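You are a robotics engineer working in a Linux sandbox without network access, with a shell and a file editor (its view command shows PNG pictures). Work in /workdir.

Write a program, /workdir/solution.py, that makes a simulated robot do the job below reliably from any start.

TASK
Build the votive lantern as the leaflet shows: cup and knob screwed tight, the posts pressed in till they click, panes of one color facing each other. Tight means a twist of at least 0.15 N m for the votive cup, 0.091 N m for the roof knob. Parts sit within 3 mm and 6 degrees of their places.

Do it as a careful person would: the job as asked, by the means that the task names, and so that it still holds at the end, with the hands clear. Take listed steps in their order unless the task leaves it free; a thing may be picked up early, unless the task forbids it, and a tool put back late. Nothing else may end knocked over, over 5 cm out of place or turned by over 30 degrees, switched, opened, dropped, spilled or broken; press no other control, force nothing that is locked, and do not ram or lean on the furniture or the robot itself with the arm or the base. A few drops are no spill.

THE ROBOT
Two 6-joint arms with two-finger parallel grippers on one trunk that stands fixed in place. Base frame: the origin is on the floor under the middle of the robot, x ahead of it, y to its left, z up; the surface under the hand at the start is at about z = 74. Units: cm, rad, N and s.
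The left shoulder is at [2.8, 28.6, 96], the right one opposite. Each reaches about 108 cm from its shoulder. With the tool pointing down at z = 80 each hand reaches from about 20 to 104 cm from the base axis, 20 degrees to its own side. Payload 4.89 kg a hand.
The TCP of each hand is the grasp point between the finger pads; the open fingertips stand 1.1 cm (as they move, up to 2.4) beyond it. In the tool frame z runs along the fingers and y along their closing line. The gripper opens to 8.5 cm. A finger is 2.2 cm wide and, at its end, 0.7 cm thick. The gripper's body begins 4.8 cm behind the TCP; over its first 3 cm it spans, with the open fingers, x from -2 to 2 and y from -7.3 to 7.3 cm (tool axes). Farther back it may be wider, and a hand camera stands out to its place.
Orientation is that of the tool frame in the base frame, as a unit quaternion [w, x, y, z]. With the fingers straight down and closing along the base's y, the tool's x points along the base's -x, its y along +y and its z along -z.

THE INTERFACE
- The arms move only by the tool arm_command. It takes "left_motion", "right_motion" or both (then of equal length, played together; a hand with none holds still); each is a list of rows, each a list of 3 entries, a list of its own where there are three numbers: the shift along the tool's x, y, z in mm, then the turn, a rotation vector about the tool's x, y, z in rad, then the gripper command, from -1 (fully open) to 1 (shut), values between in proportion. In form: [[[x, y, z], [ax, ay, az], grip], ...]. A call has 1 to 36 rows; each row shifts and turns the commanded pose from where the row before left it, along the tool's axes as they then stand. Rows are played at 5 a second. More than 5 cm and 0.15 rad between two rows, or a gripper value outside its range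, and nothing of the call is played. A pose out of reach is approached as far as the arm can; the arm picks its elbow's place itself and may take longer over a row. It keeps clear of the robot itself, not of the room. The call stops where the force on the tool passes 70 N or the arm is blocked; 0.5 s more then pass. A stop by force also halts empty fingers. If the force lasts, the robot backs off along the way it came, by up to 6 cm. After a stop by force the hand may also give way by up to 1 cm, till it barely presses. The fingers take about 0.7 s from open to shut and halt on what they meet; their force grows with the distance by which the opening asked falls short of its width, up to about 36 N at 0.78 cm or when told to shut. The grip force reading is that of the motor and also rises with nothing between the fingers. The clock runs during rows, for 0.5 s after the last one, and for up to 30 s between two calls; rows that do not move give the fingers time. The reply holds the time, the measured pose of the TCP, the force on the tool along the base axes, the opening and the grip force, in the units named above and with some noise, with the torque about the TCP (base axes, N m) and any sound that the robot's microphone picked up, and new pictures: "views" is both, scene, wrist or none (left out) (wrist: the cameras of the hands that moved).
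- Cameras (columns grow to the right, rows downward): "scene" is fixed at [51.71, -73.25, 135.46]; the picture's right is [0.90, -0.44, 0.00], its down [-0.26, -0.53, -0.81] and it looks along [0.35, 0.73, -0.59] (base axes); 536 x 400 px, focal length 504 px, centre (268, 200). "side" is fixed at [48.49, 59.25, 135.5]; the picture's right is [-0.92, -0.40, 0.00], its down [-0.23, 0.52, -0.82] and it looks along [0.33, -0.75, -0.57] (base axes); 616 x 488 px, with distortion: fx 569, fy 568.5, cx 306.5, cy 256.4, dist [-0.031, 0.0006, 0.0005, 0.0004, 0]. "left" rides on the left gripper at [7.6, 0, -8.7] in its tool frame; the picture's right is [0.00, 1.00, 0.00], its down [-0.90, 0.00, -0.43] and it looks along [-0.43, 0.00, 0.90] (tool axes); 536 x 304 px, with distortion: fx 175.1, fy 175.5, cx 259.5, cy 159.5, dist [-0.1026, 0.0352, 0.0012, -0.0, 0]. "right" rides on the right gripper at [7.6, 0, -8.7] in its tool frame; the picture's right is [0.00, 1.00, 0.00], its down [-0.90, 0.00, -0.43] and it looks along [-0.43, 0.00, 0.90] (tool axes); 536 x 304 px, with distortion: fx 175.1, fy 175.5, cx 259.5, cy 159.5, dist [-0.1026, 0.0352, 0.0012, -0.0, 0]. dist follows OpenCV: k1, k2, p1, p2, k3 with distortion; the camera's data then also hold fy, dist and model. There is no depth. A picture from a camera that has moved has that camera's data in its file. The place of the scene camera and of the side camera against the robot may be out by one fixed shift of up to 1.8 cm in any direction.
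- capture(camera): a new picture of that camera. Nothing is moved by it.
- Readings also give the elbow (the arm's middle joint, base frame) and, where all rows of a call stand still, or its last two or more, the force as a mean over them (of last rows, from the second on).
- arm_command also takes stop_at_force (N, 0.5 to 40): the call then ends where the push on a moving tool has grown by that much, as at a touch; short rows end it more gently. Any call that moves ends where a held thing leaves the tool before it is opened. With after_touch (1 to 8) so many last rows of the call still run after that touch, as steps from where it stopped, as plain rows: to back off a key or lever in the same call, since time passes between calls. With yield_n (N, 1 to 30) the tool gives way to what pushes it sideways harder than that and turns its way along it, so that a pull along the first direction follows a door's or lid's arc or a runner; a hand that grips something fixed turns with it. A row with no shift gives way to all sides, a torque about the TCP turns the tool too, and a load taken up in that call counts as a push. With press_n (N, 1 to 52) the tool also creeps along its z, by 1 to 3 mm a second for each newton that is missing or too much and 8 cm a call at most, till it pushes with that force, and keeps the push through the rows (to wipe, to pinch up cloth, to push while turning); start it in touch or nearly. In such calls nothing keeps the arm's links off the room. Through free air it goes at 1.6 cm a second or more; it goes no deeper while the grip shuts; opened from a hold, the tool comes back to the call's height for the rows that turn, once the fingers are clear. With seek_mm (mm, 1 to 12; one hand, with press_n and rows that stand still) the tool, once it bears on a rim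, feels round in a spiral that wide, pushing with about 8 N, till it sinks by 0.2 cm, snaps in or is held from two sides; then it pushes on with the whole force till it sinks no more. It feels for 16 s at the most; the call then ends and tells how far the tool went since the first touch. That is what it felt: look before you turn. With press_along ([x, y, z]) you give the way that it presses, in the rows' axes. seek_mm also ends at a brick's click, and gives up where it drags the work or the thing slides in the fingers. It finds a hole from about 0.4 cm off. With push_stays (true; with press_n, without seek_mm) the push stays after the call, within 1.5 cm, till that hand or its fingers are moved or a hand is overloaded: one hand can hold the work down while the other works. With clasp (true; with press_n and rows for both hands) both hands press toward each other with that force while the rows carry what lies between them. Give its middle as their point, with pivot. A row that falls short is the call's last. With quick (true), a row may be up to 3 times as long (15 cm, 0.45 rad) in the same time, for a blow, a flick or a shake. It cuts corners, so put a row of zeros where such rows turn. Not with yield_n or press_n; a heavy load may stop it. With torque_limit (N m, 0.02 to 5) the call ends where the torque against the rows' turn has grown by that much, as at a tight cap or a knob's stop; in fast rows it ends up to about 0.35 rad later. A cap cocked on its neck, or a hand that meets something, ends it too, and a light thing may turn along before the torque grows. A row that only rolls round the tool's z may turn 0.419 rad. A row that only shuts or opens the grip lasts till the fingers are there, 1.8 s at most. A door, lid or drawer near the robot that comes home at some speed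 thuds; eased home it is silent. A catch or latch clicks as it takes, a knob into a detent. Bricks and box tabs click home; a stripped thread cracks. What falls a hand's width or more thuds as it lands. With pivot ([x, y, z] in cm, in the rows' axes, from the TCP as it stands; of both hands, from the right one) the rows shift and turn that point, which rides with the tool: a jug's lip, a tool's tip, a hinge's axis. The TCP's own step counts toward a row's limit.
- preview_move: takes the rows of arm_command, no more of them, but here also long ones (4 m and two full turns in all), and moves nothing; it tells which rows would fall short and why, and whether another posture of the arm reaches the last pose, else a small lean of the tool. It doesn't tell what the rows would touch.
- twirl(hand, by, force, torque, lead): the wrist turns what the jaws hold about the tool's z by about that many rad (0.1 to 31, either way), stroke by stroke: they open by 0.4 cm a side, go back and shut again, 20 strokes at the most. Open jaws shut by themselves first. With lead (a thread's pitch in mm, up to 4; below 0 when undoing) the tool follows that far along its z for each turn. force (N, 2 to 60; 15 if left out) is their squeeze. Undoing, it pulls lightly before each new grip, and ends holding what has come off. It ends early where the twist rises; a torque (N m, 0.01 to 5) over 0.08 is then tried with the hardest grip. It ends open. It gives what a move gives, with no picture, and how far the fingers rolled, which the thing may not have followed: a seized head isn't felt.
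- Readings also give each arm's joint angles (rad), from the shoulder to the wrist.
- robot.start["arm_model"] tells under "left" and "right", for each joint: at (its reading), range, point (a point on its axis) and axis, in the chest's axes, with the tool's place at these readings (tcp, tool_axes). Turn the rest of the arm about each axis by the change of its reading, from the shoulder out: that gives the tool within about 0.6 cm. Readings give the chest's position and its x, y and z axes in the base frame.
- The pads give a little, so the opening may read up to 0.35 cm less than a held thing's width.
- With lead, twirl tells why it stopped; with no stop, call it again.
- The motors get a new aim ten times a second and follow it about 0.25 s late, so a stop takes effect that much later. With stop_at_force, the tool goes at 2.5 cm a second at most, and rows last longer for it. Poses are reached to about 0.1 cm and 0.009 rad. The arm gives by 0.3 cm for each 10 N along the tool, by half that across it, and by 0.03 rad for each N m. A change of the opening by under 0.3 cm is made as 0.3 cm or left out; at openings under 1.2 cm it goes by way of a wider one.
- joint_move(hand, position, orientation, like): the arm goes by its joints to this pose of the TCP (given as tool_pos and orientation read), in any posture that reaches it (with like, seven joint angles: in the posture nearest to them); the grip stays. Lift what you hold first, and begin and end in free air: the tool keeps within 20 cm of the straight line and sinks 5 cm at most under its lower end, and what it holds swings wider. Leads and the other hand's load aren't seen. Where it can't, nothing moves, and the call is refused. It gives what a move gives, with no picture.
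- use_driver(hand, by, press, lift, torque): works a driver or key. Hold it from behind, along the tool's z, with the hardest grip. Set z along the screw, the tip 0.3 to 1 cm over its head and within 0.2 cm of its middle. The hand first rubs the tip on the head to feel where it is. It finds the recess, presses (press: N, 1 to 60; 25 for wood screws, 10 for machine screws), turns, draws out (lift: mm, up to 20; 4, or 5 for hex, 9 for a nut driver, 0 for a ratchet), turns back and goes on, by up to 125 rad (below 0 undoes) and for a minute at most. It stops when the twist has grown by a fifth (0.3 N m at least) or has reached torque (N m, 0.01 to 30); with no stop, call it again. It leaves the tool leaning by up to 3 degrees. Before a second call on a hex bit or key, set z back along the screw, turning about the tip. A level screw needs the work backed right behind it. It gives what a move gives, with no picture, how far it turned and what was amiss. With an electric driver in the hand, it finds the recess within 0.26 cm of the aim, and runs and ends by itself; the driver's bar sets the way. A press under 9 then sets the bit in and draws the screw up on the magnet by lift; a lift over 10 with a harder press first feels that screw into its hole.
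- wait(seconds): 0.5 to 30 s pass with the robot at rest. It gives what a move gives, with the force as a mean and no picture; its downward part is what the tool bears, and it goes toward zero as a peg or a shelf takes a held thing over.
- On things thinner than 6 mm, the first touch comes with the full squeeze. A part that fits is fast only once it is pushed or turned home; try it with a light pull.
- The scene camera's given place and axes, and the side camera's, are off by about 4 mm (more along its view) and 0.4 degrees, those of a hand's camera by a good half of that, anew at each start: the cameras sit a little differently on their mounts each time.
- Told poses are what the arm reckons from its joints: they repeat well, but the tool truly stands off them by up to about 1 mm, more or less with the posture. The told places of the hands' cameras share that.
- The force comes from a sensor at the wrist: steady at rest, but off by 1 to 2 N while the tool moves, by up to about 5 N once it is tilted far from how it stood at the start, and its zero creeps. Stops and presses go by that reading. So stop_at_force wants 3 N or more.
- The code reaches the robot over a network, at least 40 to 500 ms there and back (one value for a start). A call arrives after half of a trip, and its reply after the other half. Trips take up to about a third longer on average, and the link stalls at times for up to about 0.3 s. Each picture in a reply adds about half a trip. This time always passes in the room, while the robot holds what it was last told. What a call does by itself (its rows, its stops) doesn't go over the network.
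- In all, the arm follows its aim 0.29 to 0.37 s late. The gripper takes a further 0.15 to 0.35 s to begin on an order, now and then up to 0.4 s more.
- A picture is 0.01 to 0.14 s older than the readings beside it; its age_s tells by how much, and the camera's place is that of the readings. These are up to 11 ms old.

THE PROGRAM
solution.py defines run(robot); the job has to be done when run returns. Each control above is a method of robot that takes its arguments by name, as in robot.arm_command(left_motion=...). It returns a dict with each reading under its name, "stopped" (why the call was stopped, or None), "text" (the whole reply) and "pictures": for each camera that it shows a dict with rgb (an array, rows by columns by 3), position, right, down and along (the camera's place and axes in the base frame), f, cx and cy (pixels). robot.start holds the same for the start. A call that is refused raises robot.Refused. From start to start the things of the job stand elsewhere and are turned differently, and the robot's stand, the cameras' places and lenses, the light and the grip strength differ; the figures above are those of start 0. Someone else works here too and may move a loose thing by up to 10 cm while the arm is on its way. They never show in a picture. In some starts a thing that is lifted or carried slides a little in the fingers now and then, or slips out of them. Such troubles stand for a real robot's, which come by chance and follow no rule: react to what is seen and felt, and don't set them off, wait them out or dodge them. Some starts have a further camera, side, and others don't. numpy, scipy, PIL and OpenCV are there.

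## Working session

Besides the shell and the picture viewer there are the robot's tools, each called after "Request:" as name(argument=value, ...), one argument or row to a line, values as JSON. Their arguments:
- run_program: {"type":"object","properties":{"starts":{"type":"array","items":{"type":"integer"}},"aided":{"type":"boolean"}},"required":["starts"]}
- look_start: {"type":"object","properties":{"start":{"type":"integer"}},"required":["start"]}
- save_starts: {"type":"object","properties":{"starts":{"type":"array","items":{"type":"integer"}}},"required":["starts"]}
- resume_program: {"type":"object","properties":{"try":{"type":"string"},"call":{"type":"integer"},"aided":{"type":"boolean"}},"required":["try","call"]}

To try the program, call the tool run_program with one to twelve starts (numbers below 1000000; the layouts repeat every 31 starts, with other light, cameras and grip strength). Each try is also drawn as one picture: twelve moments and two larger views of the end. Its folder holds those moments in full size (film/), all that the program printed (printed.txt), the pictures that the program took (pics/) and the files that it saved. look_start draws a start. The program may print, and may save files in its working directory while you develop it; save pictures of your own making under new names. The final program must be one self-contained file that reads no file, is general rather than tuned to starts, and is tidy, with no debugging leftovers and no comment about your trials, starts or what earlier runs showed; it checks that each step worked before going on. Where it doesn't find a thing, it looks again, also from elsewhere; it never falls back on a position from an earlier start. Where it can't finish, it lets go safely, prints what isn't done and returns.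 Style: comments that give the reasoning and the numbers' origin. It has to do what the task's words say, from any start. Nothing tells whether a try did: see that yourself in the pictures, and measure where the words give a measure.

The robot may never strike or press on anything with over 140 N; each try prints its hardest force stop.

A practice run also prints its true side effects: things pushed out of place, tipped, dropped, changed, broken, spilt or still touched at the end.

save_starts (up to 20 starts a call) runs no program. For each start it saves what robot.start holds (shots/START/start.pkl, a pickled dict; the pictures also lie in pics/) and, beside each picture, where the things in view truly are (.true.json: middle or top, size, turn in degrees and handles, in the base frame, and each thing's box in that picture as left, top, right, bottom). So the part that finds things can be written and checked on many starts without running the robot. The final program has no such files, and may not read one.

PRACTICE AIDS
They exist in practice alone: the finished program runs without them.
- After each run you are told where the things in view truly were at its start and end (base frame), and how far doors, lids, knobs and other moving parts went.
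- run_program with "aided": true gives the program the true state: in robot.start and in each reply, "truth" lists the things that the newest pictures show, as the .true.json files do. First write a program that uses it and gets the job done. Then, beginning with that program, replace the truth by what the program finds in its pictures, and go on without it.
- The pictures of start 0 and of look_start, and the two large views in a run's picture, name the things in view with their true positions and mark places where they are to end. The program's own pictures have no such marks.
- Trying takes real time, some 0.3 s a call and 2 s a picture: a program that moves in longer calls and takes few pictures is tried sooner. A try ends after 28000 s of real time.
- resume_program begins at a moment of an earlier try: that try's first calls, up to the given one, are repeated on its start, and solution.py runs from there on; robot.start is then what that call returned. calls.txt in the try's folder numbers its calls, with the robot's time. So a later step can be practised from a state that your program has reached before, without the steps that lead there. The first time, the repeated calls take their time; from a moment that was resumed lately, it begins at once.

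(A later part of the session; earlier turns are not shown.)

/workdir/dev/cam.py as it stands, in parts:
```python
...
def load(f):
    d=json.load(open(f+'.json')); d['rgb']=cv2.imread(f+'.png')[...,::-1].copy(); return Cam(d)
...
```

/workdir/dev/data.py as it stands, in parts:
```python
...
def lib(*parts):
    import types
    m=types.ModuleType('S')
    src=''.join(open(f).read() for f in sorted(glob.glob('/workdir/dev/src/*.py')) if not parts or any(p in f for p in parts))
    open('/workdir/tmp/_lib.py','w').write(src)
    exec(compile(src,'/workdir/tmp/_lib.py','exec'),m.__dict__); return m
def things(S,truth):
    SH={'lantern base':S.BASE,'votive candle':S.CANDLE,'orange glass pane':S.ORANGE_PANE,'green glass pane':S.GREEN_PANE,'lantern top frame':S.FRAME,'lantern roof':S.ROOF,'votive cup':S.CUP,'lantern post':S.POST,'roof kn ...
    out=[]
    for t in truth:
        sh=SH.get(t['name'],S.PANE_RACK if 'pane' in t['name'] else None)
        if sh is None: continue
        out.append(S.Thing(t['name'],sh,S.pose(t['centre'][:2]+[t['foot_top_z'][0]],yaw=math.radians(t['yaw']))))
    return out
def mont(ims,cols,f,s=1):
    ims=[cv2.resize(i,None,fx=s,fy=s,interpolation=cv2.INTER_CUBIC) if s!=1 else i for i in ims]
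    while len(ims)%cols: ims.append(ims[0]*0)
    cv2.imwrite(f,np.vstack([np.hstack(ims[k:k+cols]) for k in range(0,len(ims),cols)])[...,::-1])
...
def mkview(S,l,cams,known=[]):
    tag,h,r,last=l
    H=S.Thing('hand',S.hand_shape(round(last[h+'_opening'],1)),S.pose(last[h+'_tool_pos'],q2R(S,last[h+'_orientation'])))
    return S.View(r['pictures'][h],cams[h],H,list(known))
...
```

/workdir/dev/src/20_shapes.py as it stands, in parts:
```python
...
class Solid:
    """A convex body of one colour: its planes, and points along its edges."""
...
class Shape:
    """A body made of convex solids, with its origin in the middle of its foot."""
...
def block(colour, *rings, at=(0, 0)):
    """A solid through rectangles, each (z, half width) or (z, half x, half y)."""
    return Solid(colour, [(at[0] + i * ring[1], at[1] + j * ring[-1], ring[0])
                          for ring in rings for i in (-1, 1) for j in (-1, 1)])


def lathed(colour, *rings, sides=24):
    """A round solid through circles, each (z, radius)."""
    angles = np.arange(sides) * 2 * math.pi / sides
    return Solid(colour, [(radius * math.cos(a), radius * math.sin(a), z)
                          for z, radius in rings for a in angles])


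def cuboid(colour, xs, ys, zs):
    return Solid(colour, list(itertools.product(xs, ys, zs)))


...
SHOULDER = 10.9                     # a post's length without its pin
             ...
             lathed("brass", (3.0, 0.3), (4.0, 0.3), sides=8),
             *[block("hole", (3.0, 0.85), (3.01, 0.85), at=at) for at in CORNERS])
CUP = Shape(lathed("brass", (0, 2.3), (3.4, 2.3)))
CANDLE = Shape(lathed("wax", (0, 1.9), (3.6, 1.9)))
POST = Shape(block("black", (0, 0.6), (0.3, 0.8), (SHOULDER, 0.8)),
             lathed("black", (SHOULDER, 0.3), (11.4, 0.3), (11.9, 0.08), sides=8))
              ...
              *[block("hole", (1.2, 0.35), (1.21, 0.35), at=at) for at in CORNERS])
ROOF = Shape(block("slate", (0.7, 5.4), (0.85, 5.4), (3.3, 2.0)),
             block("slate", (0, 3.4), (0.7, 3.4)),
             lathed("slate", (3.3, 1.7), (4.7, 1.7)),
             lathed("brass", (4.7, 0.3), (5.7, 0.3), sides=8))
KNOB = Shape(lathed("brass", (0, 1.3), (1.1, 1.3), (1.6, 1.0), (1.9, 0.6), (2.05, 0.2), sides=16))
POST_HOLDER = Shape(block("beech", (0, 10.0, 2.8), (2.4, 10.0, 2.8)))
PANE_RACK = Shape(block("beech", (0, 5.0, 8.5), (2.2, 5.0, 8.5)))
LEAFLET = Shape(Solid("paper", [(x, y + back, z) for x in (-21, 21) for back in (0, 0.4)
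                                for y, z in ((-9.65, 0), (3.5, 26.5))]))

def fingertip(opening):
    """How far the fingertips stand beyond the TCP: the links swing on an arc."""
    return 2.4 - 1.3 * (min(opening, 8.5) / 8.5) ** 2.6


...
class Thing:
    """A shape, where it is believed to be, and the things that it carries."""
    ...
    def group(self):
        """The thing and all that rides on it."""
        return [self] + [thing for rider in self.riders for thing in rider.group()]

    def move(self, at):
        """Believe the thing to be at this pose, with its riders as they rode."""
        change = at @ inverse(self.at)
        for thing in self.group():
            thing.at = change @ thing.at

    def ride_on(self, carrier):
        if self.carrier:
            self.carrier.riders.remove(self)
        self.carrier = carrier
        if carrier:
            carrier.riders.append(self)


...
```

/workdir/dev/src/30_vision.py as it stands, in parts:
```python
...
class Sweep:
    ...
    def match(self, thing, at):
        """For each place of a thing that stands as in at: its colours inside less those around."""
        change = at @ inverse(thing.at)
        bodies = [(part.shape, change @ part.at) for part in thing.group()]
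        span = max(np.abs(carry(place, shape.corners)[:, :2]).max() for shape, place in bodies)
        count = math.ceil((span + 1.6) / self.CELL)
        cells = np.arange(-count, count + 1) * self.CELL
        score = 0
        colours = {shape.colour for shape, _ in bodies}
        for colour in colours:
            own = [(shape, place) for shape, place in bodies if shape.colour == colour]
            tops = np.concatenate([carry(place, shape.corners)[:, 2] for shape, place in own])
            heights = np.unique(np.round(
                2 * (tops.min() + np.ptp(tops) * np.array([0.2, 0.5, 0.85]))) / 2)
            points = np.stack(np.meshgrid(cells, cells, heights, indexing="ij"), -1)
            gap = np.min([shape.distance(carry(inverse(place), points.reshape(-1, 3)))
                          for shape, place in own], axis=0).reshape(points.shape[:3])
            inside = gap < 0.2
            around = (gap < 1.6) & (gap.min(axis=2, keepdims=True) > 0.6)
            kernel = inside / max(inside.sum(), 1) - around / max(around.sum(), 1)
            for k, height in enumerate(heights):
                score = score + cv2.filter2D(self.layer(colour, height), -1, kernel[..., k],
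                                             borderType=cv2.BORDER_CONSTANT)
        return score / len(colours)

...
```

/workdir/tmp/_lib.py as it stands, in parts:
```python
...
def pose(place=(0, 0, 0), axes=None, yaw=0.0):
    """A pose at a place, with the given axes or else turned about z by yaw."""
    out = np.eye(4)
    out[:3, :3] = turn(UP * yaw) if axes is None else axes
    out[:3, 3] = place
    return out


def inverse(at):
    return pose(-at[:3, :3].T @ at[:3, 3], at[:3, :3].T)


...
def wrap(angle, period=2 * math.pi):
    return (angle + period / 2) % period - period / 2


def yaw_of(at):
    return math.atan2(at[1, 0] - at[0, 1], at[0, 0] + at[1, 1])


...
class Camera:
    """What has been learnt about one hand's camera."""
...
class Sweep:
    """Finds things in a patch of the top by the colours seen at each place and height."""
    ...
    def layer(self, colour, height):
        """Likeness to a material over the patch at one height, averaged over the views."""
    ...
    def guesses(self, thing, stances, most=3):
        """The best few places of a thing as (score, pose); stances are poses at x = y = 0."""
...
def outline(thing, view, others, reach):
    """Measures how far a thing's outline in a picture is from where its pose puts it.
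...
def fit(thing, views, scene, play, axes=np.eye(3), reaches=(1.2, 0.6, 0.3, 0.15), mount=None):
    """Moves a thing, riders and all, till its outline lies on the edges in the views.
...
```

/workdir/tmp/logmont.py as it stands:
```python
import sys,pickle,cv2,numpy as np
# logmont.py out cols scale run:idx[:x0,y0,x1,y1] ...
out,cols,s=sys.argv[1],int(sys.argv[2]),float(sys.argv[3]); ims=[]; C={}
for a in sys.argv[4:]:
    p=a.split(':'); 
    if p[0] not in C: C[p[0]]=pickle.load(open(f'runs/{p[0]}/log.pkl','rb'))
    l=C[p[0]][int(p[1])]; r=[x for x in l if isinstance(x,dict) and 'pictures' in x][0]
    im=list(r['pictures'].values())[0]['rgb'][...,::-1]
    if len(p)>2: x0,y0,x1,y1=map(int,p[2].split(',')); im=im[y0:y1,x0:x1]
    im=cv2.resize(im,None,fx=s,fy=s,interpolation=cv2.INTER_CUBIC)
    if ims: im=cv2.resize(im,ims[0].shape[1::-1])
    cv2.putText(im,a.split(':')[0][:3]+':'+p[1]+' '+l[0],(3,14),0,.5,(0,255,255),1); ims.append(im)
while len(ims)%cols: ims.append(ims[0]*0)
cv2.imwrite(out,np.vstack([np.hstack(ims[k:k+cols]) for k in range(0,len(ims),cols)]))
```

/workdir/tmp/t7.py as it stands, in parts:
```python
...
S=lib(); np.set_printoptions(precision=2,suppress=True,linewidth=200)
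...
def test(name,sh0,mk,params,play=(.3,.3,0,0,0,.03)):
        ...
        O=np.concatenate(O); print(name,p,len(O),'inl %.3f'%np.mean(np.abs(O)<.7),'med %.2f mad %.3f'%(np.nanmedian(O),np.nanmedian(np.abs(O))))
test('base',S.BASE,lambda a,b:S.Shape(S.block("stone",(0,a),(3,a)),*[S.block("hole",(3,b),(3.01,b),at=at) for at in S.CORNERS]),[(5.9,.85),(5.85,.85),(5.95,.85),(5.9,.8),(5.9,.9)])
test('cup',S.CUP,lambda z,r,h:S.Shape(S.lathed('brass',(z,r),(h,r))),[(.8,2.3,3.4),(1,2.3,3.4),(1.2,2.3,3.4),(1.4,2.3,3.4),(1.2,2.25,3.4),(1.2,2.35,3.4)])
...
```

```bash
cd /workdir; python3 - <<'E'
s=open('tmp/t7.py').read()
s=s[:s.index("test('base'")]+'''
test('cup',S.CUP,lambda z,r,h:S.Shape(S.lathed('brass',(z,r),(h,r))),[(1.3,2.25,3.4),(1.4,2.25,3.4),(1.5,2.25,3.4),(1.6,2.25,3.4),(1.4,2.2,3.4),(1.5,2.2,3.4),(1.5,2.25,3.5),(1.5,2.25,3.6)])
test('candle',S.CANDLE,lambda r0,r,h:S.Shape(S.lathed('wax',(0,r0),(h,r))),[(1.8,1.9,4),(1.85,1.85,4),(1.8,1.85,4),(1.8,1.9,4.1),(1.9,1.9,4)])
test('candle',S.CANDLE,lambda r0,z,h:S.Shape(S.lathed('wax',(0,r0),(z,1.9),(h,1.9))),[(1.6,.3,4),(1.7,.2,4),(1.5,.4,4),(1.6,.5,4),(1.6,.3,3.9)])
test('post',S.POST,lambda r,z:S.Shape(S.block("black", (0, 0.6), (0.3, r), (z, r))),[(.8,10.9),(.75,10.9),(.8,10.6),(.8,11.1)])
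test('knob',S.KNOB,lambda r,z:S.Shape(S.lathed("brass", (0, r), (z,r), (z+.5*(2.05-z), .78*r), (z+.85*(2.05-z), .46*r), (2.05, 0.2), sides=16)),[(1.3,1.1),(1.25,1.1),(1.3,1.3),(1.25,1.3),(1.2,1.3),(1.25,1.5)])
test('frame',S.FRAME,lambda a,b:S.Shape(*[S.cuboid("walnut", (-a,a), (b * s, a * s), (0, 1.2)) for s in (-1, 1)],*[S.cuboid("walnut", (b * s, a * s), (-a,a), (0, 1.2)) for s in (-1, 1)]),[(5.6,3.5),(5.55,3.5),(5.6,3.55),(5.6,3.45)])
for sh,c in ((S.ORANGE_PANE,'orange'),(S.GREEN_PANE,'green')): test('pane',sh,lambda a,h:S.Shape(S.block(c,(0,a,.15),(h,a,.15))),[(3.85,9.5),(3.8,9.4)])
'''
open('tmp/t7.py','w').write(s)
E
time python3 tmp/t7.py; python3 tmp/logmont.py tmp/a.png 2 3 003_start0:21:100,20,440,240 003_start0:22:100,20,440,240
```

```text
cup (1.3, 2.25, 3.4) 2253 inl 0.607 med -0.34 mad 0.509
cup (1.4, 2.25, 3.4) 2255 inl 0.635 med -0.24 mad 0.482
cup (1.5, 2.25, 3.4) 2178 inl 0.641 med -0.15 mad 0.463
cup (1.6, 2.25, 3.4) 2180 inl 0.633 med -0.08 mad 0.472
cup (1.4, 2.2, 3.4) 2255 inl 0.639 med 0.03 mad 0.482
cup (1.5, 2.2, 3.4) 2183 inl 0.629 med 0.12 mad 0.487
cup (1.5, 2.25, 3.5) 2254 inl 0.603 med -0.29 mad 0.529
cup (1.5, 2.25, 3.6) 2251 inl 0.547 med -0.39 mad 0.572
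candle (1.8, 1.9, 4) 2311 inl 0.832 med 0.03 mad 0.299
candle (1.85, 1.85, 4) 2300 inl 0.780 med 0.04 mad 0.366
candle (1.8, 1.85, 4) 2305 inl 0.769 med 0.19 mad 0.394
candle (1.8, 1.9, 4.1) 2421 inl 0.846 med -0.09 mad 0.283
candle (1.9, 1.9, 4) 2306 inl 0.774 med -0.28 mad 0.380
candle (1.6, 0.3, 4) 2238 inl 0.782 med -0.01 mad 0.340
candle (1.7, 0.2, 4) 2305 inl 0.809 med -0.07 mad 0.318
candle (1.5, 0.4, 4) 2236 inl 0.750 med 0.03 mad 0.382
candle (1.6, 0.5, 4) 2226 inl 0.736 med 0.04 mad 0.403
candle (1.6, 0.3, 3.9) 2233 inl 0.728 med 0.08 mad 0.415
post (0.8, 10.9) 5332 inl 0.730 med -0.40 mad 0.417
post (0.75, 10.9) 5444 inl 0.842 med 0.04 mad 0.261
post (0.8, 10.6) 5178 inl 0.814 med -0.35 mad 0.379
post (0.8, 11.1) 5477 inl 0.697 med -0.38 mad 0.407
knob (1.3, 1.1) 1059 inl 0.866 med -0.04 mad 0.289
knob (1.25, 1.1) 1063 inl 0.782 med 0.21 mad 0.377
knob (1.3, 1.3) 1074 inl 0.858 med -0.16 mad 0.244
knob (1.25, 1.3) 1077 inl 0.860 med 0.09 mad 0.263
knob (1.2, 1.3) 1081 inl 0.705 med 0.34 mad 0.446
knob (1.25, 1.5) 1113 inl 0.875 med -0.05 mad 0.240
frame (5.6, 3.5) 5802 inl 0.759 med -0.14 mad 0.296
frame (5.55, 3.5) 5824 inl 0.743 med 0.06 mad 0.297
frame (5.6, 3.55) 5819 inl 0.755 med -0.09 mad 0.275
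frame (5.6, 3.45) 5785 inl 0.727 med -0.20 mad 0.320
pane (3.85, 9.5) 1340 inl 0.764 med -0.08 mad 0.228
pane (3.8, 9.4) 1296 inl 0.802 med -0.01 mad 0.170
pane (3.85, 9.5) 805 inl 0.939 med -0.03 mad 0.140
pane (3.8, 9.4) 778 inl 0.958 med 0.00 mad 0.104
real	0m13.257s
user	0m16.101s
sys	0m0.654s
```

View /workdir/tmp/a.png

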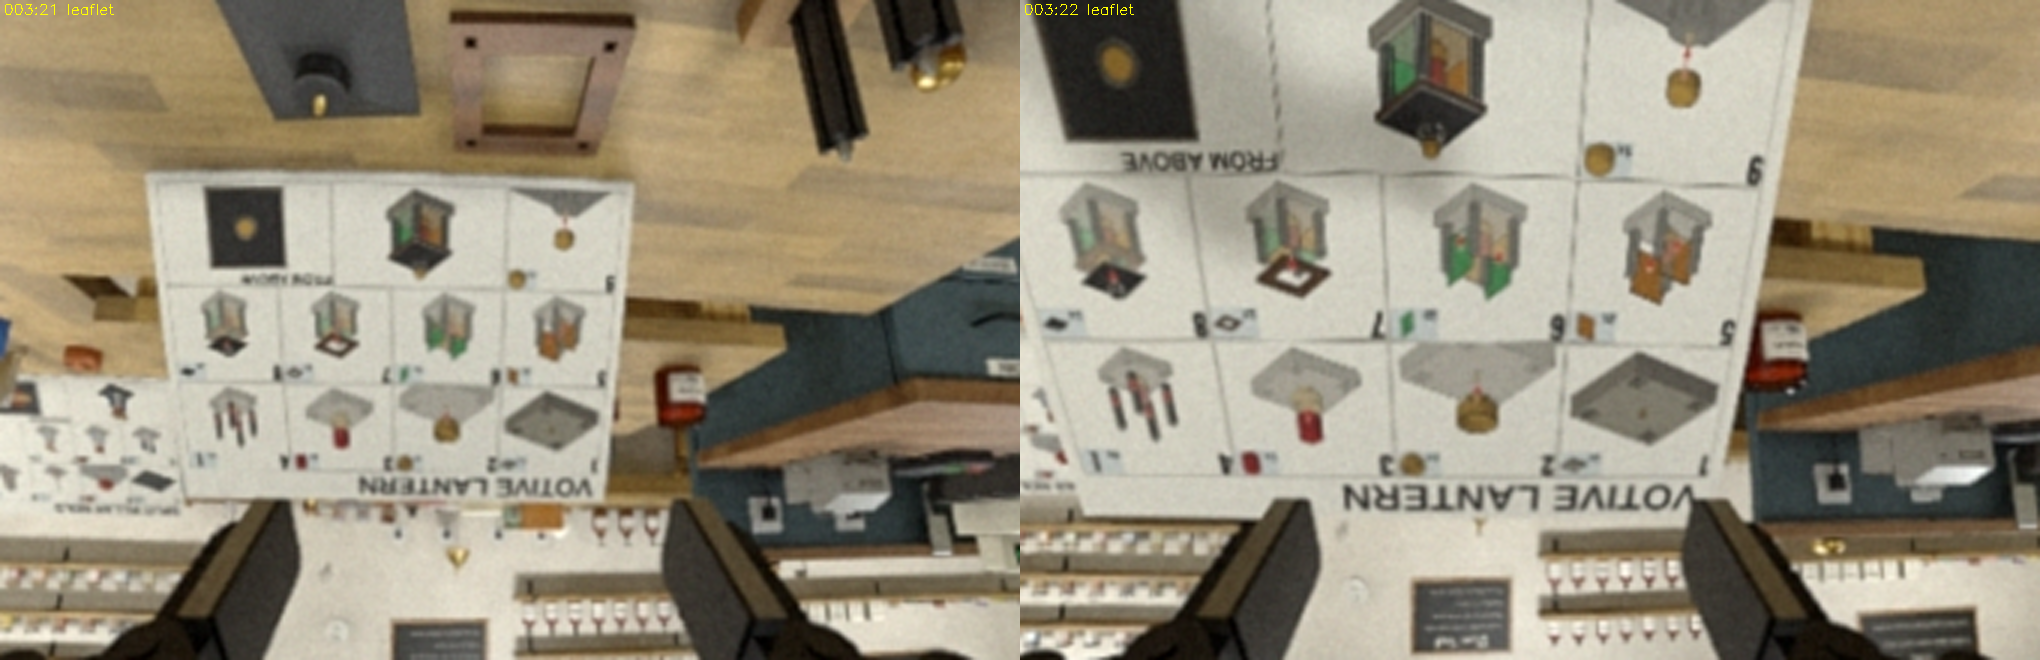

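```bash
cd /workdir; python3 - <<'E'
s=open('dev/src/20_shapes.py').read()
s=s.replace('(3.0, 0.85), (3.01, 0.85)','(3.0, 0.82), (3.01, 0.82)')
s=s.replace('CUP = Shape(lathed("brass", (0, 2.3), (3.4, 2.3)))','CUP = Shape(lathed("brass", (1.45, 2.26), (3.4, 2.26)), lathed("brass", (0, 1.0), (1.45, 1.0)))')
s=s.replace('lathed("wax", (0, 1.9), (3.6, 1.9))','lathed("wax", (0, 1.8), (4.05, 1.9))')
s=s.replace('block("black", (0, 0.6), (0.3, 0.8), (SHOULDER, 0.8))','block("black", (0, 0.6), (0.3, 0.77), (10.6, 0.77), (SHOULDER, 0.6))')
s=s.replace('block("slate", (0.7, 5.4), (0.85, 5.4), (3.3, 2.0))','block("slate", (0.65, 5.4), (0.95, 5.4), (3.3, 2.0))').replace('block("slate", (0, 3.4), (0.7, 3.4))','block("slate", (0, 3.4), (0.65, 3.4))')
s=s.replace('(0, 1.3), (1.1, 1.3), (1.6, 1.0), (1.9, 0.6), (2.05, 0.2)','(0, 1.28), (1.35, 1.28), (1.7, 1.0), (1.95, 0.6), (2.05, 0.2)')
open('dev/src/20_shapes.py','w').write(s)
E
cat > tmp/t8.py <<'E'
import sys,time; sys.path.insert(0,'dev'); from data import *
S=lib(); np.set_printoptions(precision=2,suppress=True,linewidth=200)
D=[]
for f in sorted(glob.glob('runs/010_*/log.pkl')):
    L=pickle.load(open(f,'rb')); T=things(S,L[-1][1]); cams={h:S.Camera() for h in S.SIDE}
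    D.append((T,[mkview(S,l,cams,T) for l in L[:-2]]))
for top in (3.5,6,8,9.2):
  for foot in (-9.65,-8.5):
    sh=S.Shape(S.Solid("paper", [(x, y + back, z) for x in (-21, 21) for back in (0, 0.4) for y, z in ((foot, 0), (top, 26.5))]))
    O=[]
    for T,V in D:
        t=[t for t in T if 'leaf' in t.name][0]; t.shape=sh
        for v in V: O.append(S.outline(t,v,T,1)[2])
    O=np.concatenate(O); print(top,foot,len(O),'inl %.3f'%np.mean(np.abs(O)<1.5),'med %.2f mad %.3f'%(np.nanmedian(O),np.nanmedian(np.abs(O))))
print([(t['size'],t['yaw']) for t in L[-1][1] if 'pane' in t['name']])
E
time python3 tmp/t8.py
```

```text
3.5 -9.65 17925 inl 0.679 med -0.49 mad 0.989
3.5 -8.5 16820 inl 0.286 med 2.14 mad 2.203
6 -9.65 17985 inl 0.652 med -0.28 mad 1.031
6 -8.5 16887 inl 0.243 med 2.34 mad 2.386
8 -9.65 18027 inl 0.610 med -0.24 mad 1.119
8 -8.5 16922 inl 0.223 med 2.37 mad 2.412
9.2 -9.65 18063 inl 0.595 med -0.25 mad 1.145
9.2 -8.5 16953 inl 0.216 med 2.36 mad 2.403
[([7.7, 0.3, 9.5], -102.0), ([7.7, 0.3, 9.5], -102.0), ([7.7, 0.3, 9.5], -102.0), ([7.7, 0.3, 9.5], -102.0), ([10.0, 17.0, 2.2], -102.0)]
real	0m8.090s
user	0m10.751s
sys	0m0.952s
```

```bash
cd /workdir; python3 - <<'E'
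s=open('dev/src/20_shapes.py').read()
a=s.index('LEAFLET = Shape'); b=s.index('def fingertip')
s=s[:a]+'''# The leaflet leans back from its origin; from above, its foot shows as a pale strip.
LEAFLET = Shape(Solid("paper", [(x, y + back, z) for x in (-21, 21) for back in (0, 0.4)
                                for y, z in ((0, 0), (11.7, 26.5))]))
LEAFLET_FOOT = Shape(cuboid("paper", (-21, 21), (0, 7), (0, 0.4)))


'''+s[b:]
open('dev/src/20_shapes.py','w').write(s)
s=open('dev/data.py').read()
s=s.replace("yaw=math.radians(t['yaw']))))","yaw=math.radians(t['yaw']))@S.pose([0,-9.65*(sh is S.LEAFLET),0])))")
open('dev/data.py','w').write(s)
E
cat > tmp/t9.py <<'E'
import sys,time; sys.path.insert(0,'dev'); from data import *
S=lib(); np.set_printoptions(precision=2,suppress=True,linewidth=200)
def kit():
    holder=S.Thing('holder',S.POST_HOLDER); rack=S.Thing('rack',S.PANE_RACK)
    for x in S.POST_ROW: S.Thing('post',S.POST,S.pose([x,0,.6])).ride_on(holder)
    for y,sh in zip(S.PANE_ROW,[S.ORANGE_PANE,S.GREEN_PANE]*2): S.Thing('pane',sh,S.pose([0,y,.6])).ride_on(rack)
    return [(S.Thing('base',S.BASE),4),(rack,1),(holder,2),(S.Thing('leaflet',S.LEAFLET_FOOT),-1),(S.Thing('roof',S.ROOF),4),(S.Thing('frame',S.FRAME),4),(S.Thing('candle',S.CANDLE),0),(S.Thing('cup',S.CUP),0),(S.Thing('knob',S.KNOB),0)]
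for f in sorted(glob.glob('runs/010_*/log.pkl')):
    L=pickle.load(open(f,'rb')); T=things(S,L[-1][1]); cams={h:S.Camera() for h in S.SIDE}
    t0=time.time()
    V=[mkview(S,l,cams) for l in L[:-2] if l[0]=='survey']
    sw=S.Sweep(V,S.WORK_AREA); found=[]; out=''
    for t,sym in kit():
        yaws=[0] if sym==0 else np.arange(0,2*np.pi/sym,np.pi/24) if sym>0 else np.arange(-2.7,-.4,np.pi/36)
        G=sw.guesses(t,[S.pose([0,0,74],yaw=y) for y in yaws],2)
        if sym<0: t.shape=S.LEAFLET
        res=[]
        for sc,at in G:
            t.move(at); q=S.fit(t,V,found,(1,1,0,0,0,.1 if sym else 0),reaches=(1.2,.6,.3)); res.append((sc,q,t.at))
        t.move(res[0][2]); found+=t.group()
        tt=[x for x in T if x.shape is t.shape][0]
        e=np.linalg.norm((t.at-tt.at)[:2,3]); ey=math.degrees(S.wrap(S.yaw_of(t.at)-S.yaw_of(tt.at),np.pi/(2 if sym==4 else 1))) if sym else 0
        out+=f' {t.name[:3]} {res[0][0]:.2f}/{res[1][0]:.2f} q{res[0][1][0]:.1f}/{res[1][1][0]:.1f} e{e:.1f},{ey:.0f}|'
    print(f[14:16],out,round(time.time()-t0,1))
E
python3 tmp/t9.py
```

```text
1/  bas 0.78/0.64 q0.6/0.1 e0.1,0| rac 0.33/0.31 q0.7/0.4 e0.0,1| hol 0.51/0.34 q0.7/0.4 e0.0,-0| lea 0.45/0.42 q0.6/0.6 e11.8,-0| roo 0.81/0.47 q0.7/0.3 e0.1,-1| fra 0.76/0.27 q0.8/0.1 e0.0,0| can 0.76/0.13 q0.8/0.3 e0.2,0| cup 0.74/0.28 q0.5/0.1 e0.2,0| kno 0.56/0.51 q0.7/0.6 e0.1,0| 3.5
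11  bas 0.79/0.51 q0.8/0.3 e0.3,0| rac 0.37/0.32 q0.7/0.5 e0.3,0| hol 0.54/0.40 q0.8/0.6 e0.4,0| lea 0.56/0.54 q1.0/0.6 e0.4,0| roo 0.80/0.48 q0.7/0.3 e0.6,0| fra 0.77/0.26 q0.9/0.0 e0.5,1| can 0.58/0.20 q0.8/0.4 e0.4,0| cup 0.74/0.29 q0.7/0.2 e0.4,0| kno 0.62/0.53 q0.8/1.0 e0.6,0| 3.2
16  bas 0.75/0.50 q0.7/0.3 e0.2,-0| rac 0.39/0.34 q0.8/0.6 e0.2,-0| hol 0.59/0.41 q0.8/0.6 e0.3,-1| lea 0.45/0.45 q0.1/0.1 e74.6,2| roo 0.78/0.46 q0.7/0.2 e0.2,1| fra 0.76/0.26 q0.9/0.4 e0.1,0| can 0.66/0.06 q1.0/0.4 e0.2,0| cup 0.79/0.32 q0.7/0.1 e0.2,0| kno 0.70/0.49 q0.9/1.0 e0.3,0| 3.1
2/  bas 0.78/0.58 q0.6/0.1 e0.4,0| rac 0.31/0.31 q0.4/0.7 e4.5,-0| hol 0.57/0.42 q0.8/0.6 e0.3,0| lea 0.48/0.47 q0.6/0.6 e8.2,-0| roo 0.75/0.49 q0.8/0.3 e0.3,-0| fra 0.81/0.22 q0.9/0.0 e0.4,1| can 0.73/0.12 q0.8/0.5 e0.4,0| cup 0.64/0.29 q0.7/0.1 e0.5,0| kno 0.65/0.55 q0.6/1.0 e0.4,0| 3.0
21  bas 0.73/0.53 q0.5/0.1 e0.4,-0| rac 0.39/0.32 q0.7/0.5 e0.4,-1| hol 0.52/0.38 q0.7/0.4 e0.3,1| lea 0.41/0.39 q0.4/0.6 e8.2,-2| roo 0.82/0.49 q0.5/0.3 e0.2,3| fra 0.72/0.20 q0.7/0.2 e0.2,1| can 0.61/0.22 q0.8/0.5 e0.4,0| cup 0.79/0.36 q0.7/0.1 e0.2,0| kno 0.70/0.53 q0.8/0.6 e0.4,0| 3.0
23  bas 0.75/0.48 q0.5/0.1 e0.2,-0| rac 0.28/0.22 q0.7/0.3 e0.2,0| hol 0.47/0.35 q0.6/0.4 e0.2,1| lea 0.53/0.50 q0.1/0.1 e11.1,-47| roo 0.78/0.46 q0.7/0.3 e0.4,-1| fra 0.74/0.24 q0.8/0.3 e0.2,0| can 0.75/0.05 q0.7/0.3 e0.1,0| cup 0.79/0.29 q0.6/0.1 e0.3,0| kno 0.62/0.46 q0.8/0.9 e0.1,0| 3.0
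26  bas 0.78/0.60 q0.6/0.2 e0.1,0| rac 0.32/0.26 q0.6/0.3 e0.1,-0| hol 0.45/0.32 q0.6/0.3 e0.1,0| lea 0.39/0.39 q0.6/0.8 e8.5,-0| roo 0.79/0.47 q0.6/0.2 e0.2,0| fra 0.78/0.20 q0.8/0.3 e0.1,0| can 0.68/0.12 q0.7/0.3 e0.1,0| cup 0.82/0.27 q0.6/0.2 e0.1,0| kno 0.58/0.48 q0.7/0.9 e0.0,0| 2.9
3/  bas 0.78/0.57 q0.5/0.2 e0.3,-0| rac 0.36/0.25 q0.6/0.4 e0.4,-0| hol 0.50/0.36 q0.7/0.4 e0.3,0| lea 0.42/0.40 q0.4/0.3 e8.3,0| roo 0.81/0.49 q0.6/0.3 e0.4,-0| fra 0.70/0.22 q0.6/0.3 e0.1,1| can 0.60/0.12 q0.7/0.4 e0.3,0| cup 0.74/0.28 q0.6/0.1 e0.3,0| kno 0.56/0.46 q0.6/0.6 e0.4,0| 3.3
4/  bas 0.74/0.59 q0.6/0.1 e0.2,1| rac 0.28/0.25 q0.8/0.5 e0.1,0| hol 0.54/0.36 q0.8/0.5 e0.2,0| lea 0.61/0.59 q0.5/0.6 e9.0,0| roo 0.82/0.47 q0.8/0.3 e0.2,0| fra 0.71/0.22 q0.8/0.2 e0.1,0| can 0.74/0.17 q0.8/0.6 e0.1,0| cup 0.80/0.26 q0.7/0.2 e0.2,0| kno 0.60/0.51 q0.7/0.7 e0.2,0| 3.0
6/  bas 0.79/0.54 q0.7/0.2 e0.2,0| rac 0.44/0.33 q0.8/0.6 e0.1,0| hol 0.55/0.39 q0.8/0.5 e0.1,1| lea 0.36/0.35 q0.5/0.6 e6.3,-0| roo 0.82/0.52 q0.7/0.2 e0.3,-2| fra 0.71/0.23 q0.9/0.4 e0.1,1| can 0.72/0.11 q0.8/0.5 e0.2,0| cup 0.80/0.22 q0.8/0.3 e0.2,0| kno 0.51/0.48 q0.9/0.7 e34.0,0| 3.0
8/  bas 0.78/0.49 q0.7/0.3 e0.2,0| rac 0.37/0.29 q0.7/0.4 e0.4,-0| hol 0.54/0.41 q0.7/0.6 e0.3,-0| lea 0.44/0.40 q0.1/0.1 e67.1,0| roo 0.81/0.51 q0.8/0.3 e0.4,0| fra 0.74/0.26 q0.8/0.2 e0.3,-0| can 0.70/0.04 q0.8/0.2 e0.3,0| cup 0.41/0.26 q0.7/0.3 e0.4,0| kno 0.60/0.43 q0.8/0.7 e0.7,0| 3.0
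9/  bas 0.78/0.59 q0.5/0.1 e0.2,-1| rac 0.26/0.26 q0.5/0.3 e0.2,0| hol 0.55/0.37 q0.6/0.4 e0.1,1| lea 0.41/0.39 q0.4/0.2 e10.5,-2| roo 0.84/0.48 q0.5/0.3 e0.3,0| fra 0.75/0.21 q0.7/0.1 e0.3,-0| can 0.68/0.08 q0.6/0.2 e0.2,0| cup 0.72/0.22 q0.6/0.1 e0.2,0| kno 0.45/0.44 q0.7/0.7 e0.2,0| 3.0
```

```bash
cd /workdir; cat > tmp/t10.py <<'E'
import sys,time; sys.path.insert(0,'dev'); from data import *
S=lib(); np.set_printoptions(precision=2,suppress=True,linewidth=200)
ims=[]
for f in sorted(glob.glob('runs/010_*/log.pkl')):
    L=pickle.load(open(f,'rb')); T=things(S,L[-1][1]); cams={h:S.Camera() for h in S.SIDE}
    t0=time.time()
    V=[mkview(S,l,cams) for k,l in enumerate(L[:-2]) if l[0]=='survey' or k%8==7]
    sw=S.Sweep(V,np.array([[60,-60],[130,65.]])); found=[t for t in T if 'leaf' not in t.name]; out=''
    t=S.Thing('leaflet',S.LEAFLET_FOOT)
    G=sw.guesses(t,[S.pose([0,0,74],yaw=y) for y in np.arange(-2.7,-.4,np.pi/36)],4)
    t.shape=S.LEAFLET
    tt=[x for x in T if x.shape is t.shape][0]
    for sc,at in G:
        t.move(at); q=S.fit(t,V,found,(5,2,0,0,0,.1),reaches=(4,4,2,1))
        e=(S.inverse(tt.at)@t.at)[:2,3]; ey=math.degrees(S.wrap(S.yaw_of(t.at)-S.yaw_of(tt.at)))
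        out+=f' {sc:.2f} q{q[0]:.2f} {q[1]} e{e},{ey:.0f}|'
    print(f[14:16],out,round(time.time()-t0,1))
    im=(255*sw.layer('paper',74.0)).astype(np.uint8)[::-1,::-1]; ims.append(np.dstack([im]*3))
mont(ims,4,'tmp/a.png',1.4)
E
python3 tmp/t10.py
```

```text
1/  0.59 q0.15 617 e[-12.34  17.32],-3| 0.52 q0.15 632 e[-12.33  17.34],-3| 0.49 q0.09 596 e[-15.32  16.07],8| 0.46 q0.08 652 e[-20.92  17.68],-2| 0.7
11  0.38 q0.94 1155 e[ 0.14 -0.39],0| 0.38 q0.16 670 e[-7.35 13.53],-7| 0.36 q0.70 1112 e[-2.09 -0.46],0| 0.35 q0.61 1221 e[ 6.81 -0.37],1| 0.8
16  0.37 q0.94 780 e[0.11 0.46],0| 0.35 q0.94 780 e[0.1  0.46],0| 0.34 q0.62 867 e[-11.58   0.41],0| 0.34 q0.64 793 e[6.88 0.53],0| 0.8
2/  0.34 q0.76 793 e[0.34 0.27],-0| 0.34 q0.19 337 e[24.28 23.76],6| 0.34 q0.14 399 e[-1.22 20.53],19| 0.33 q0.50 856 e[-11.46   0.32],-1| 0.8
21  0.43 q0.18 705 e[15.51 16.63],11| 0.43 q0.14 627 e[22.4 17.5],8| 0.41 q0.18 711 e[15.44 16.61],11| 0.40 q0.14 622 e[22.42 17.48],7| 0.6
23  0.53 q0.10 471 e[11.49 23.97],-41| 0.48 q0.10 404 e[12.38 25.02],-48| 0.48 q0.11 424 e[11.85 24.66],-44| 0.43 q0.11 352 e[ 8.54 30.28],-50| 0.6
26  0.57 q0.18 392 e[18.34 20.38],8| 0.55 q0.15 412 e[11.7 20.2],-4| 0.53 q0.11 484 e[20.68 19.65],-3| 0.53 q0.12 470 e[20.69 19.64],-4| 0.6
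3/  0.38 q0.09 564 e[-11.05  15.94],-12| 0.38 q0.08 558 e[-24.52  16.46],-0| 0.36 q0.08 432 e[-13.76  18.44],10| 0.36 q0.07 431 e[-14.4   18.57],9| 0.6
4/  0.43 q0.16 482 e[26.43 19.85],-2| 0.42 q0.23 365 e[20.7  20.39],4| 0.41 q0.14 464 e[26.33 19.35],-4| 0.38 q0.21 413 e[20.52 20.25],4| 0.6
6/  0.36 q0.56 1312 e[-7.99  0.44],-1| 0.36 q0.85 1474 e[-0.04  0.37],-1| 0.35 q0.85 1474 e[-0.04  0.37],-1| 0.34 q0.62 1261 e[6.8  0.34],-0| 0.8
8/  0.37 q0.73 898 e[0.53 0.24],-0| 0.35 q0.51 877 e[-7.17  0.31],-1| 0.35 q0.24 728 e[26.56 12.38],63| 0.35 q0.26 658 e[27.35 13.75],64| 0.7
9/  0.40 q0.22 450 e[ 1.46 20.45],16| 0.37 q0.27 282 e[10.15 23.47],8| 0.37 q0.53 1137 e[0.02 0.04],-1| 0.36 q0.22 453 e[ 1.43 20.45],16| 0.6
```

View /workdir/tmp/a.png

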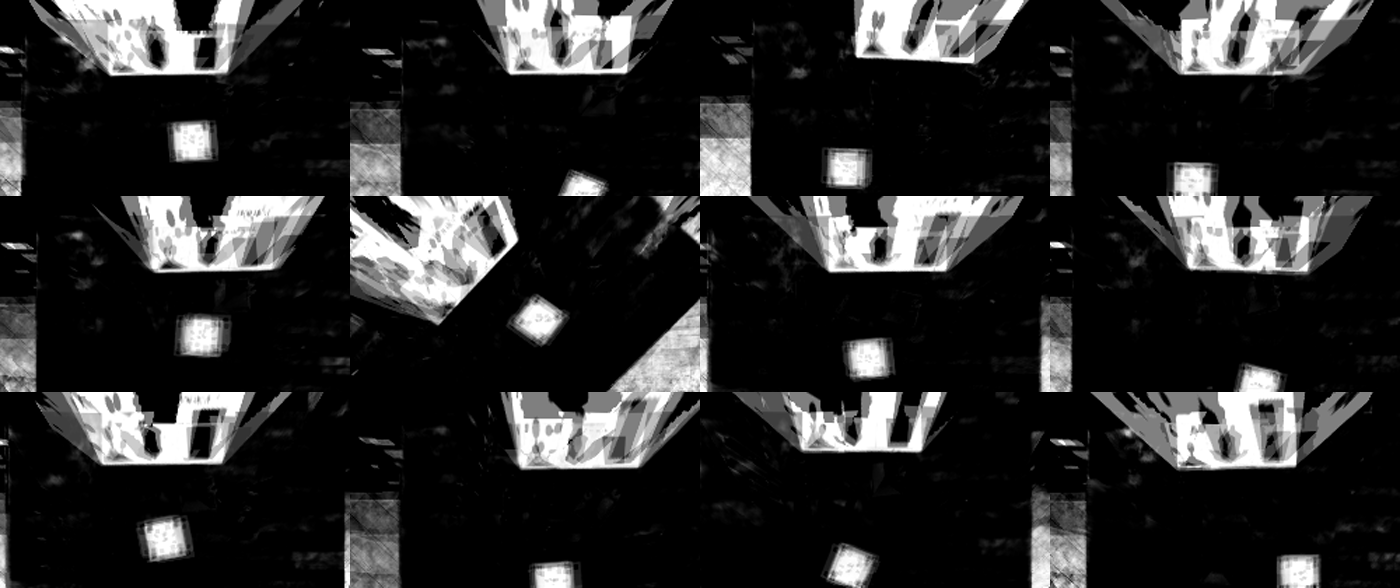

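```bash
cd /workdir; sed -i 's/(-21, 21), (0, 7), (0, 0.4)/(-21, 21), (0.2, 1.2), (0, 0.4)/' dev/src/20_shapes.py; sed -i 's/cv2.BORDER_CONSTANT/cv2.BORDER_REPLICATE/' dev/src/30_vision.py; sed -i 's/\[\[60,-60\],\[130,65.\]\]/[[70,-52],[116,48.]]/' tmp/t10.py; python3 tmp/t10.py;  sed -i "s/ or k%8==7//" tmp/t10.py; python3 tmp/t10.py | cut -c1-90
```

```text
1/  0.46 q0.79 1146 e[-0.24  0.37],-0| 0.41 q0.79 1146 e[-0.24  0.37],-0| 0.41 q0.79 1147 e[-0.24  0.37],-0| 0.39 q0.53 1219 e[6.69 0.27],-0| 0.8
11  0.44 q0.94 1155 e[ 0.14 -0.39],0| 0.39 q0.94 1155 e[ 0.15 -0.39],0| 0.38 q0.62 1218 e[ 6.83 -0.37],1| 0.38 q0.94 1155 e[ 0.14 -0.39],0| 0.7
16  0.37 q0.94 780 e[0.11 0.46],0| 0.36 q0.94 780 e[0.1  0.46],0| 0.36 q0.63 793 e[6.85 0.53],0| 0.33 q0.63 795 e[6.87 0.53],0| 0.6
2/  0.34 q0.75 782 e[0.36 0.27],-0| 0.32 q0.75 782 e[0.35 0.27],-0| 0.32 q0.74 780 e[0.36 0.27],-0| 0.29 q0.65 751 e[6.76 0.32],0| 0.7
21  0.37 q0.58 1361 e[6.72 0.22],1| 0.37 q0.58 1360 e[6.72 0.21],1| 0.36 q0.81 1415 e[0.07 0.21],0| 0.35 q0.81 1415 e[0.07 0.21],0| 0.7
23  0.40 q0.80 1171 e[-0.04  0.04],-1| 0.37 q0.66 1165 e[ 6.66 -0.04],-0| 0.36 q0.61 1103 e[10.06 -0.08],-1| 0.35 q0.79 1174 e[-0.05  0.04],-1| 0.7
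26  0.44 q0.85 1285 e[-0.29  0.25],-1| 0.39 q0.85 1287 e[-0.3   0.25],-1| 0.39 q0.85 1284 e[-0.29  0.25],-1| 0.38 q0.64 1216 e[6.57 0.15],-0| 0.7
3/  0.29 q0.58 1136 e[-0.11  0.36],-1| 0.27 q0.58 1135 e[-0.1   0.36],-1| 0.26 q0.41 1305 e[6.79 0.29],-0| 0.24 q0.58 1135 e[-0.11  0.36],-1| 0.7
4/  0.44 q0.69 1220 e[0.01 0.51],1| 0.41 q0.69 1216 e[0.01 0.51],1| 0.40 q0.54 1182 e[6.56 0.6 ],0| 0.40 q0.70 1221 e[0.01 0.51],1| 0.7
6/  0.38 q0.85 1474 e[-0.04  0.37],-1| 0.35 q0.62 1264 e[6.8  0.34],-0| 0.34 q0.61 1259 e[6.79 0.35],-0| 0.33 q0.85 1474 e[-0.04  0.37],-1| 0.7
8/  0.38 q0.73 898 e[0.53 0.24],-0| 0.35 q0.73 898 e[0.53 0.24],-0| 0.34 q0.55 886 e[6.94 0.22],-0| 0.32 q0.73 898 e[0.53 0.24],-0| 0.7
9/  0.30 q0.53 1137 e[0.02 0.04],-1| 0.28 q0.49 1040 e[ 6.86 -0.26],-1| 0.28 q0.50 1042 e[ 6.74 -0.26],-1| 0.27 q0.52 1137 e[0.02 0.04],-1| 0.8
1/  0.44 q0.81 701 e[-0.21  0.25],-0| 0.41 q0.64 682 e[6.51 0.18],-0| 0.40 q0.81 702 e[-0.
11  0.47 q0.95 900 e[ 0.16 -0.35],0| 0.42 q0.67 904 e[ 6.89 -0.33],1| 0.41 q0.95 900 e[ 0.
16  0.38 q0.65 497 e[6.88 0.52],0| 0.38 q0.65 497 e[6.9  0.52],0| 0.38 q0.98 444 e[0.15 0.
2/  0.36 q0.67 593 e[0.33 0.26],-0| 0.35 q0.67 601 e[0.32 0.26],-0| 0.34 q0.67 592 e[0.33 
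21  0.38 q0.56 900 e[6.67 0.3 ],1| 0.38 q0.56 898 e[6.64 0.3 ],1| 0.36 q0.55 901 e[6.7 0.3
23  0.41 q0.81 813 e[-0.07  0.05],-1| 0.38 q0.63 822 e[ 6.85 -0.03],-1| 0.37 q0.64 824 e[ 
26  0.48 q0.82 853 e[-0.03  0.22],-1| 0.43 q0.82 854 e[-0.03  0.22],-1| 0.42 q0.82 852 e[-
3/  0.31 q0.44 769 e[0.34 0.24],-1| 0.30 q0.44 769 e[0.35 0.24],-1| 0.27 q0.37 878 e[6.8 0
4/  0.46 q0.82 695 e[-0.38  0.42],1| 0.42 q0.83 694 e[-0.38  0.42],1| 0.42 q0.63 698 e[6.6
6/  0.42 q0.84 1036 e[-0.03  0.3 ],-0| 0.40 q0.61 965 e[6.88 0.28],-0| 0.39 q0.61 964 e[6.
8/  0.39 q0.75 544 e[0.15 0.2 ],-0| 0.38 q0.76 544 e[0.15 0.2 ],-0| 0.36 q0.54 625 e[7.02 
9/  0.31 q0.50 855 e[-0.06 -0.03],-1| 0.29 q0.52 802 e[ 6.72 -0.33],-1| 0.29 q0.52 803 e[ 
```

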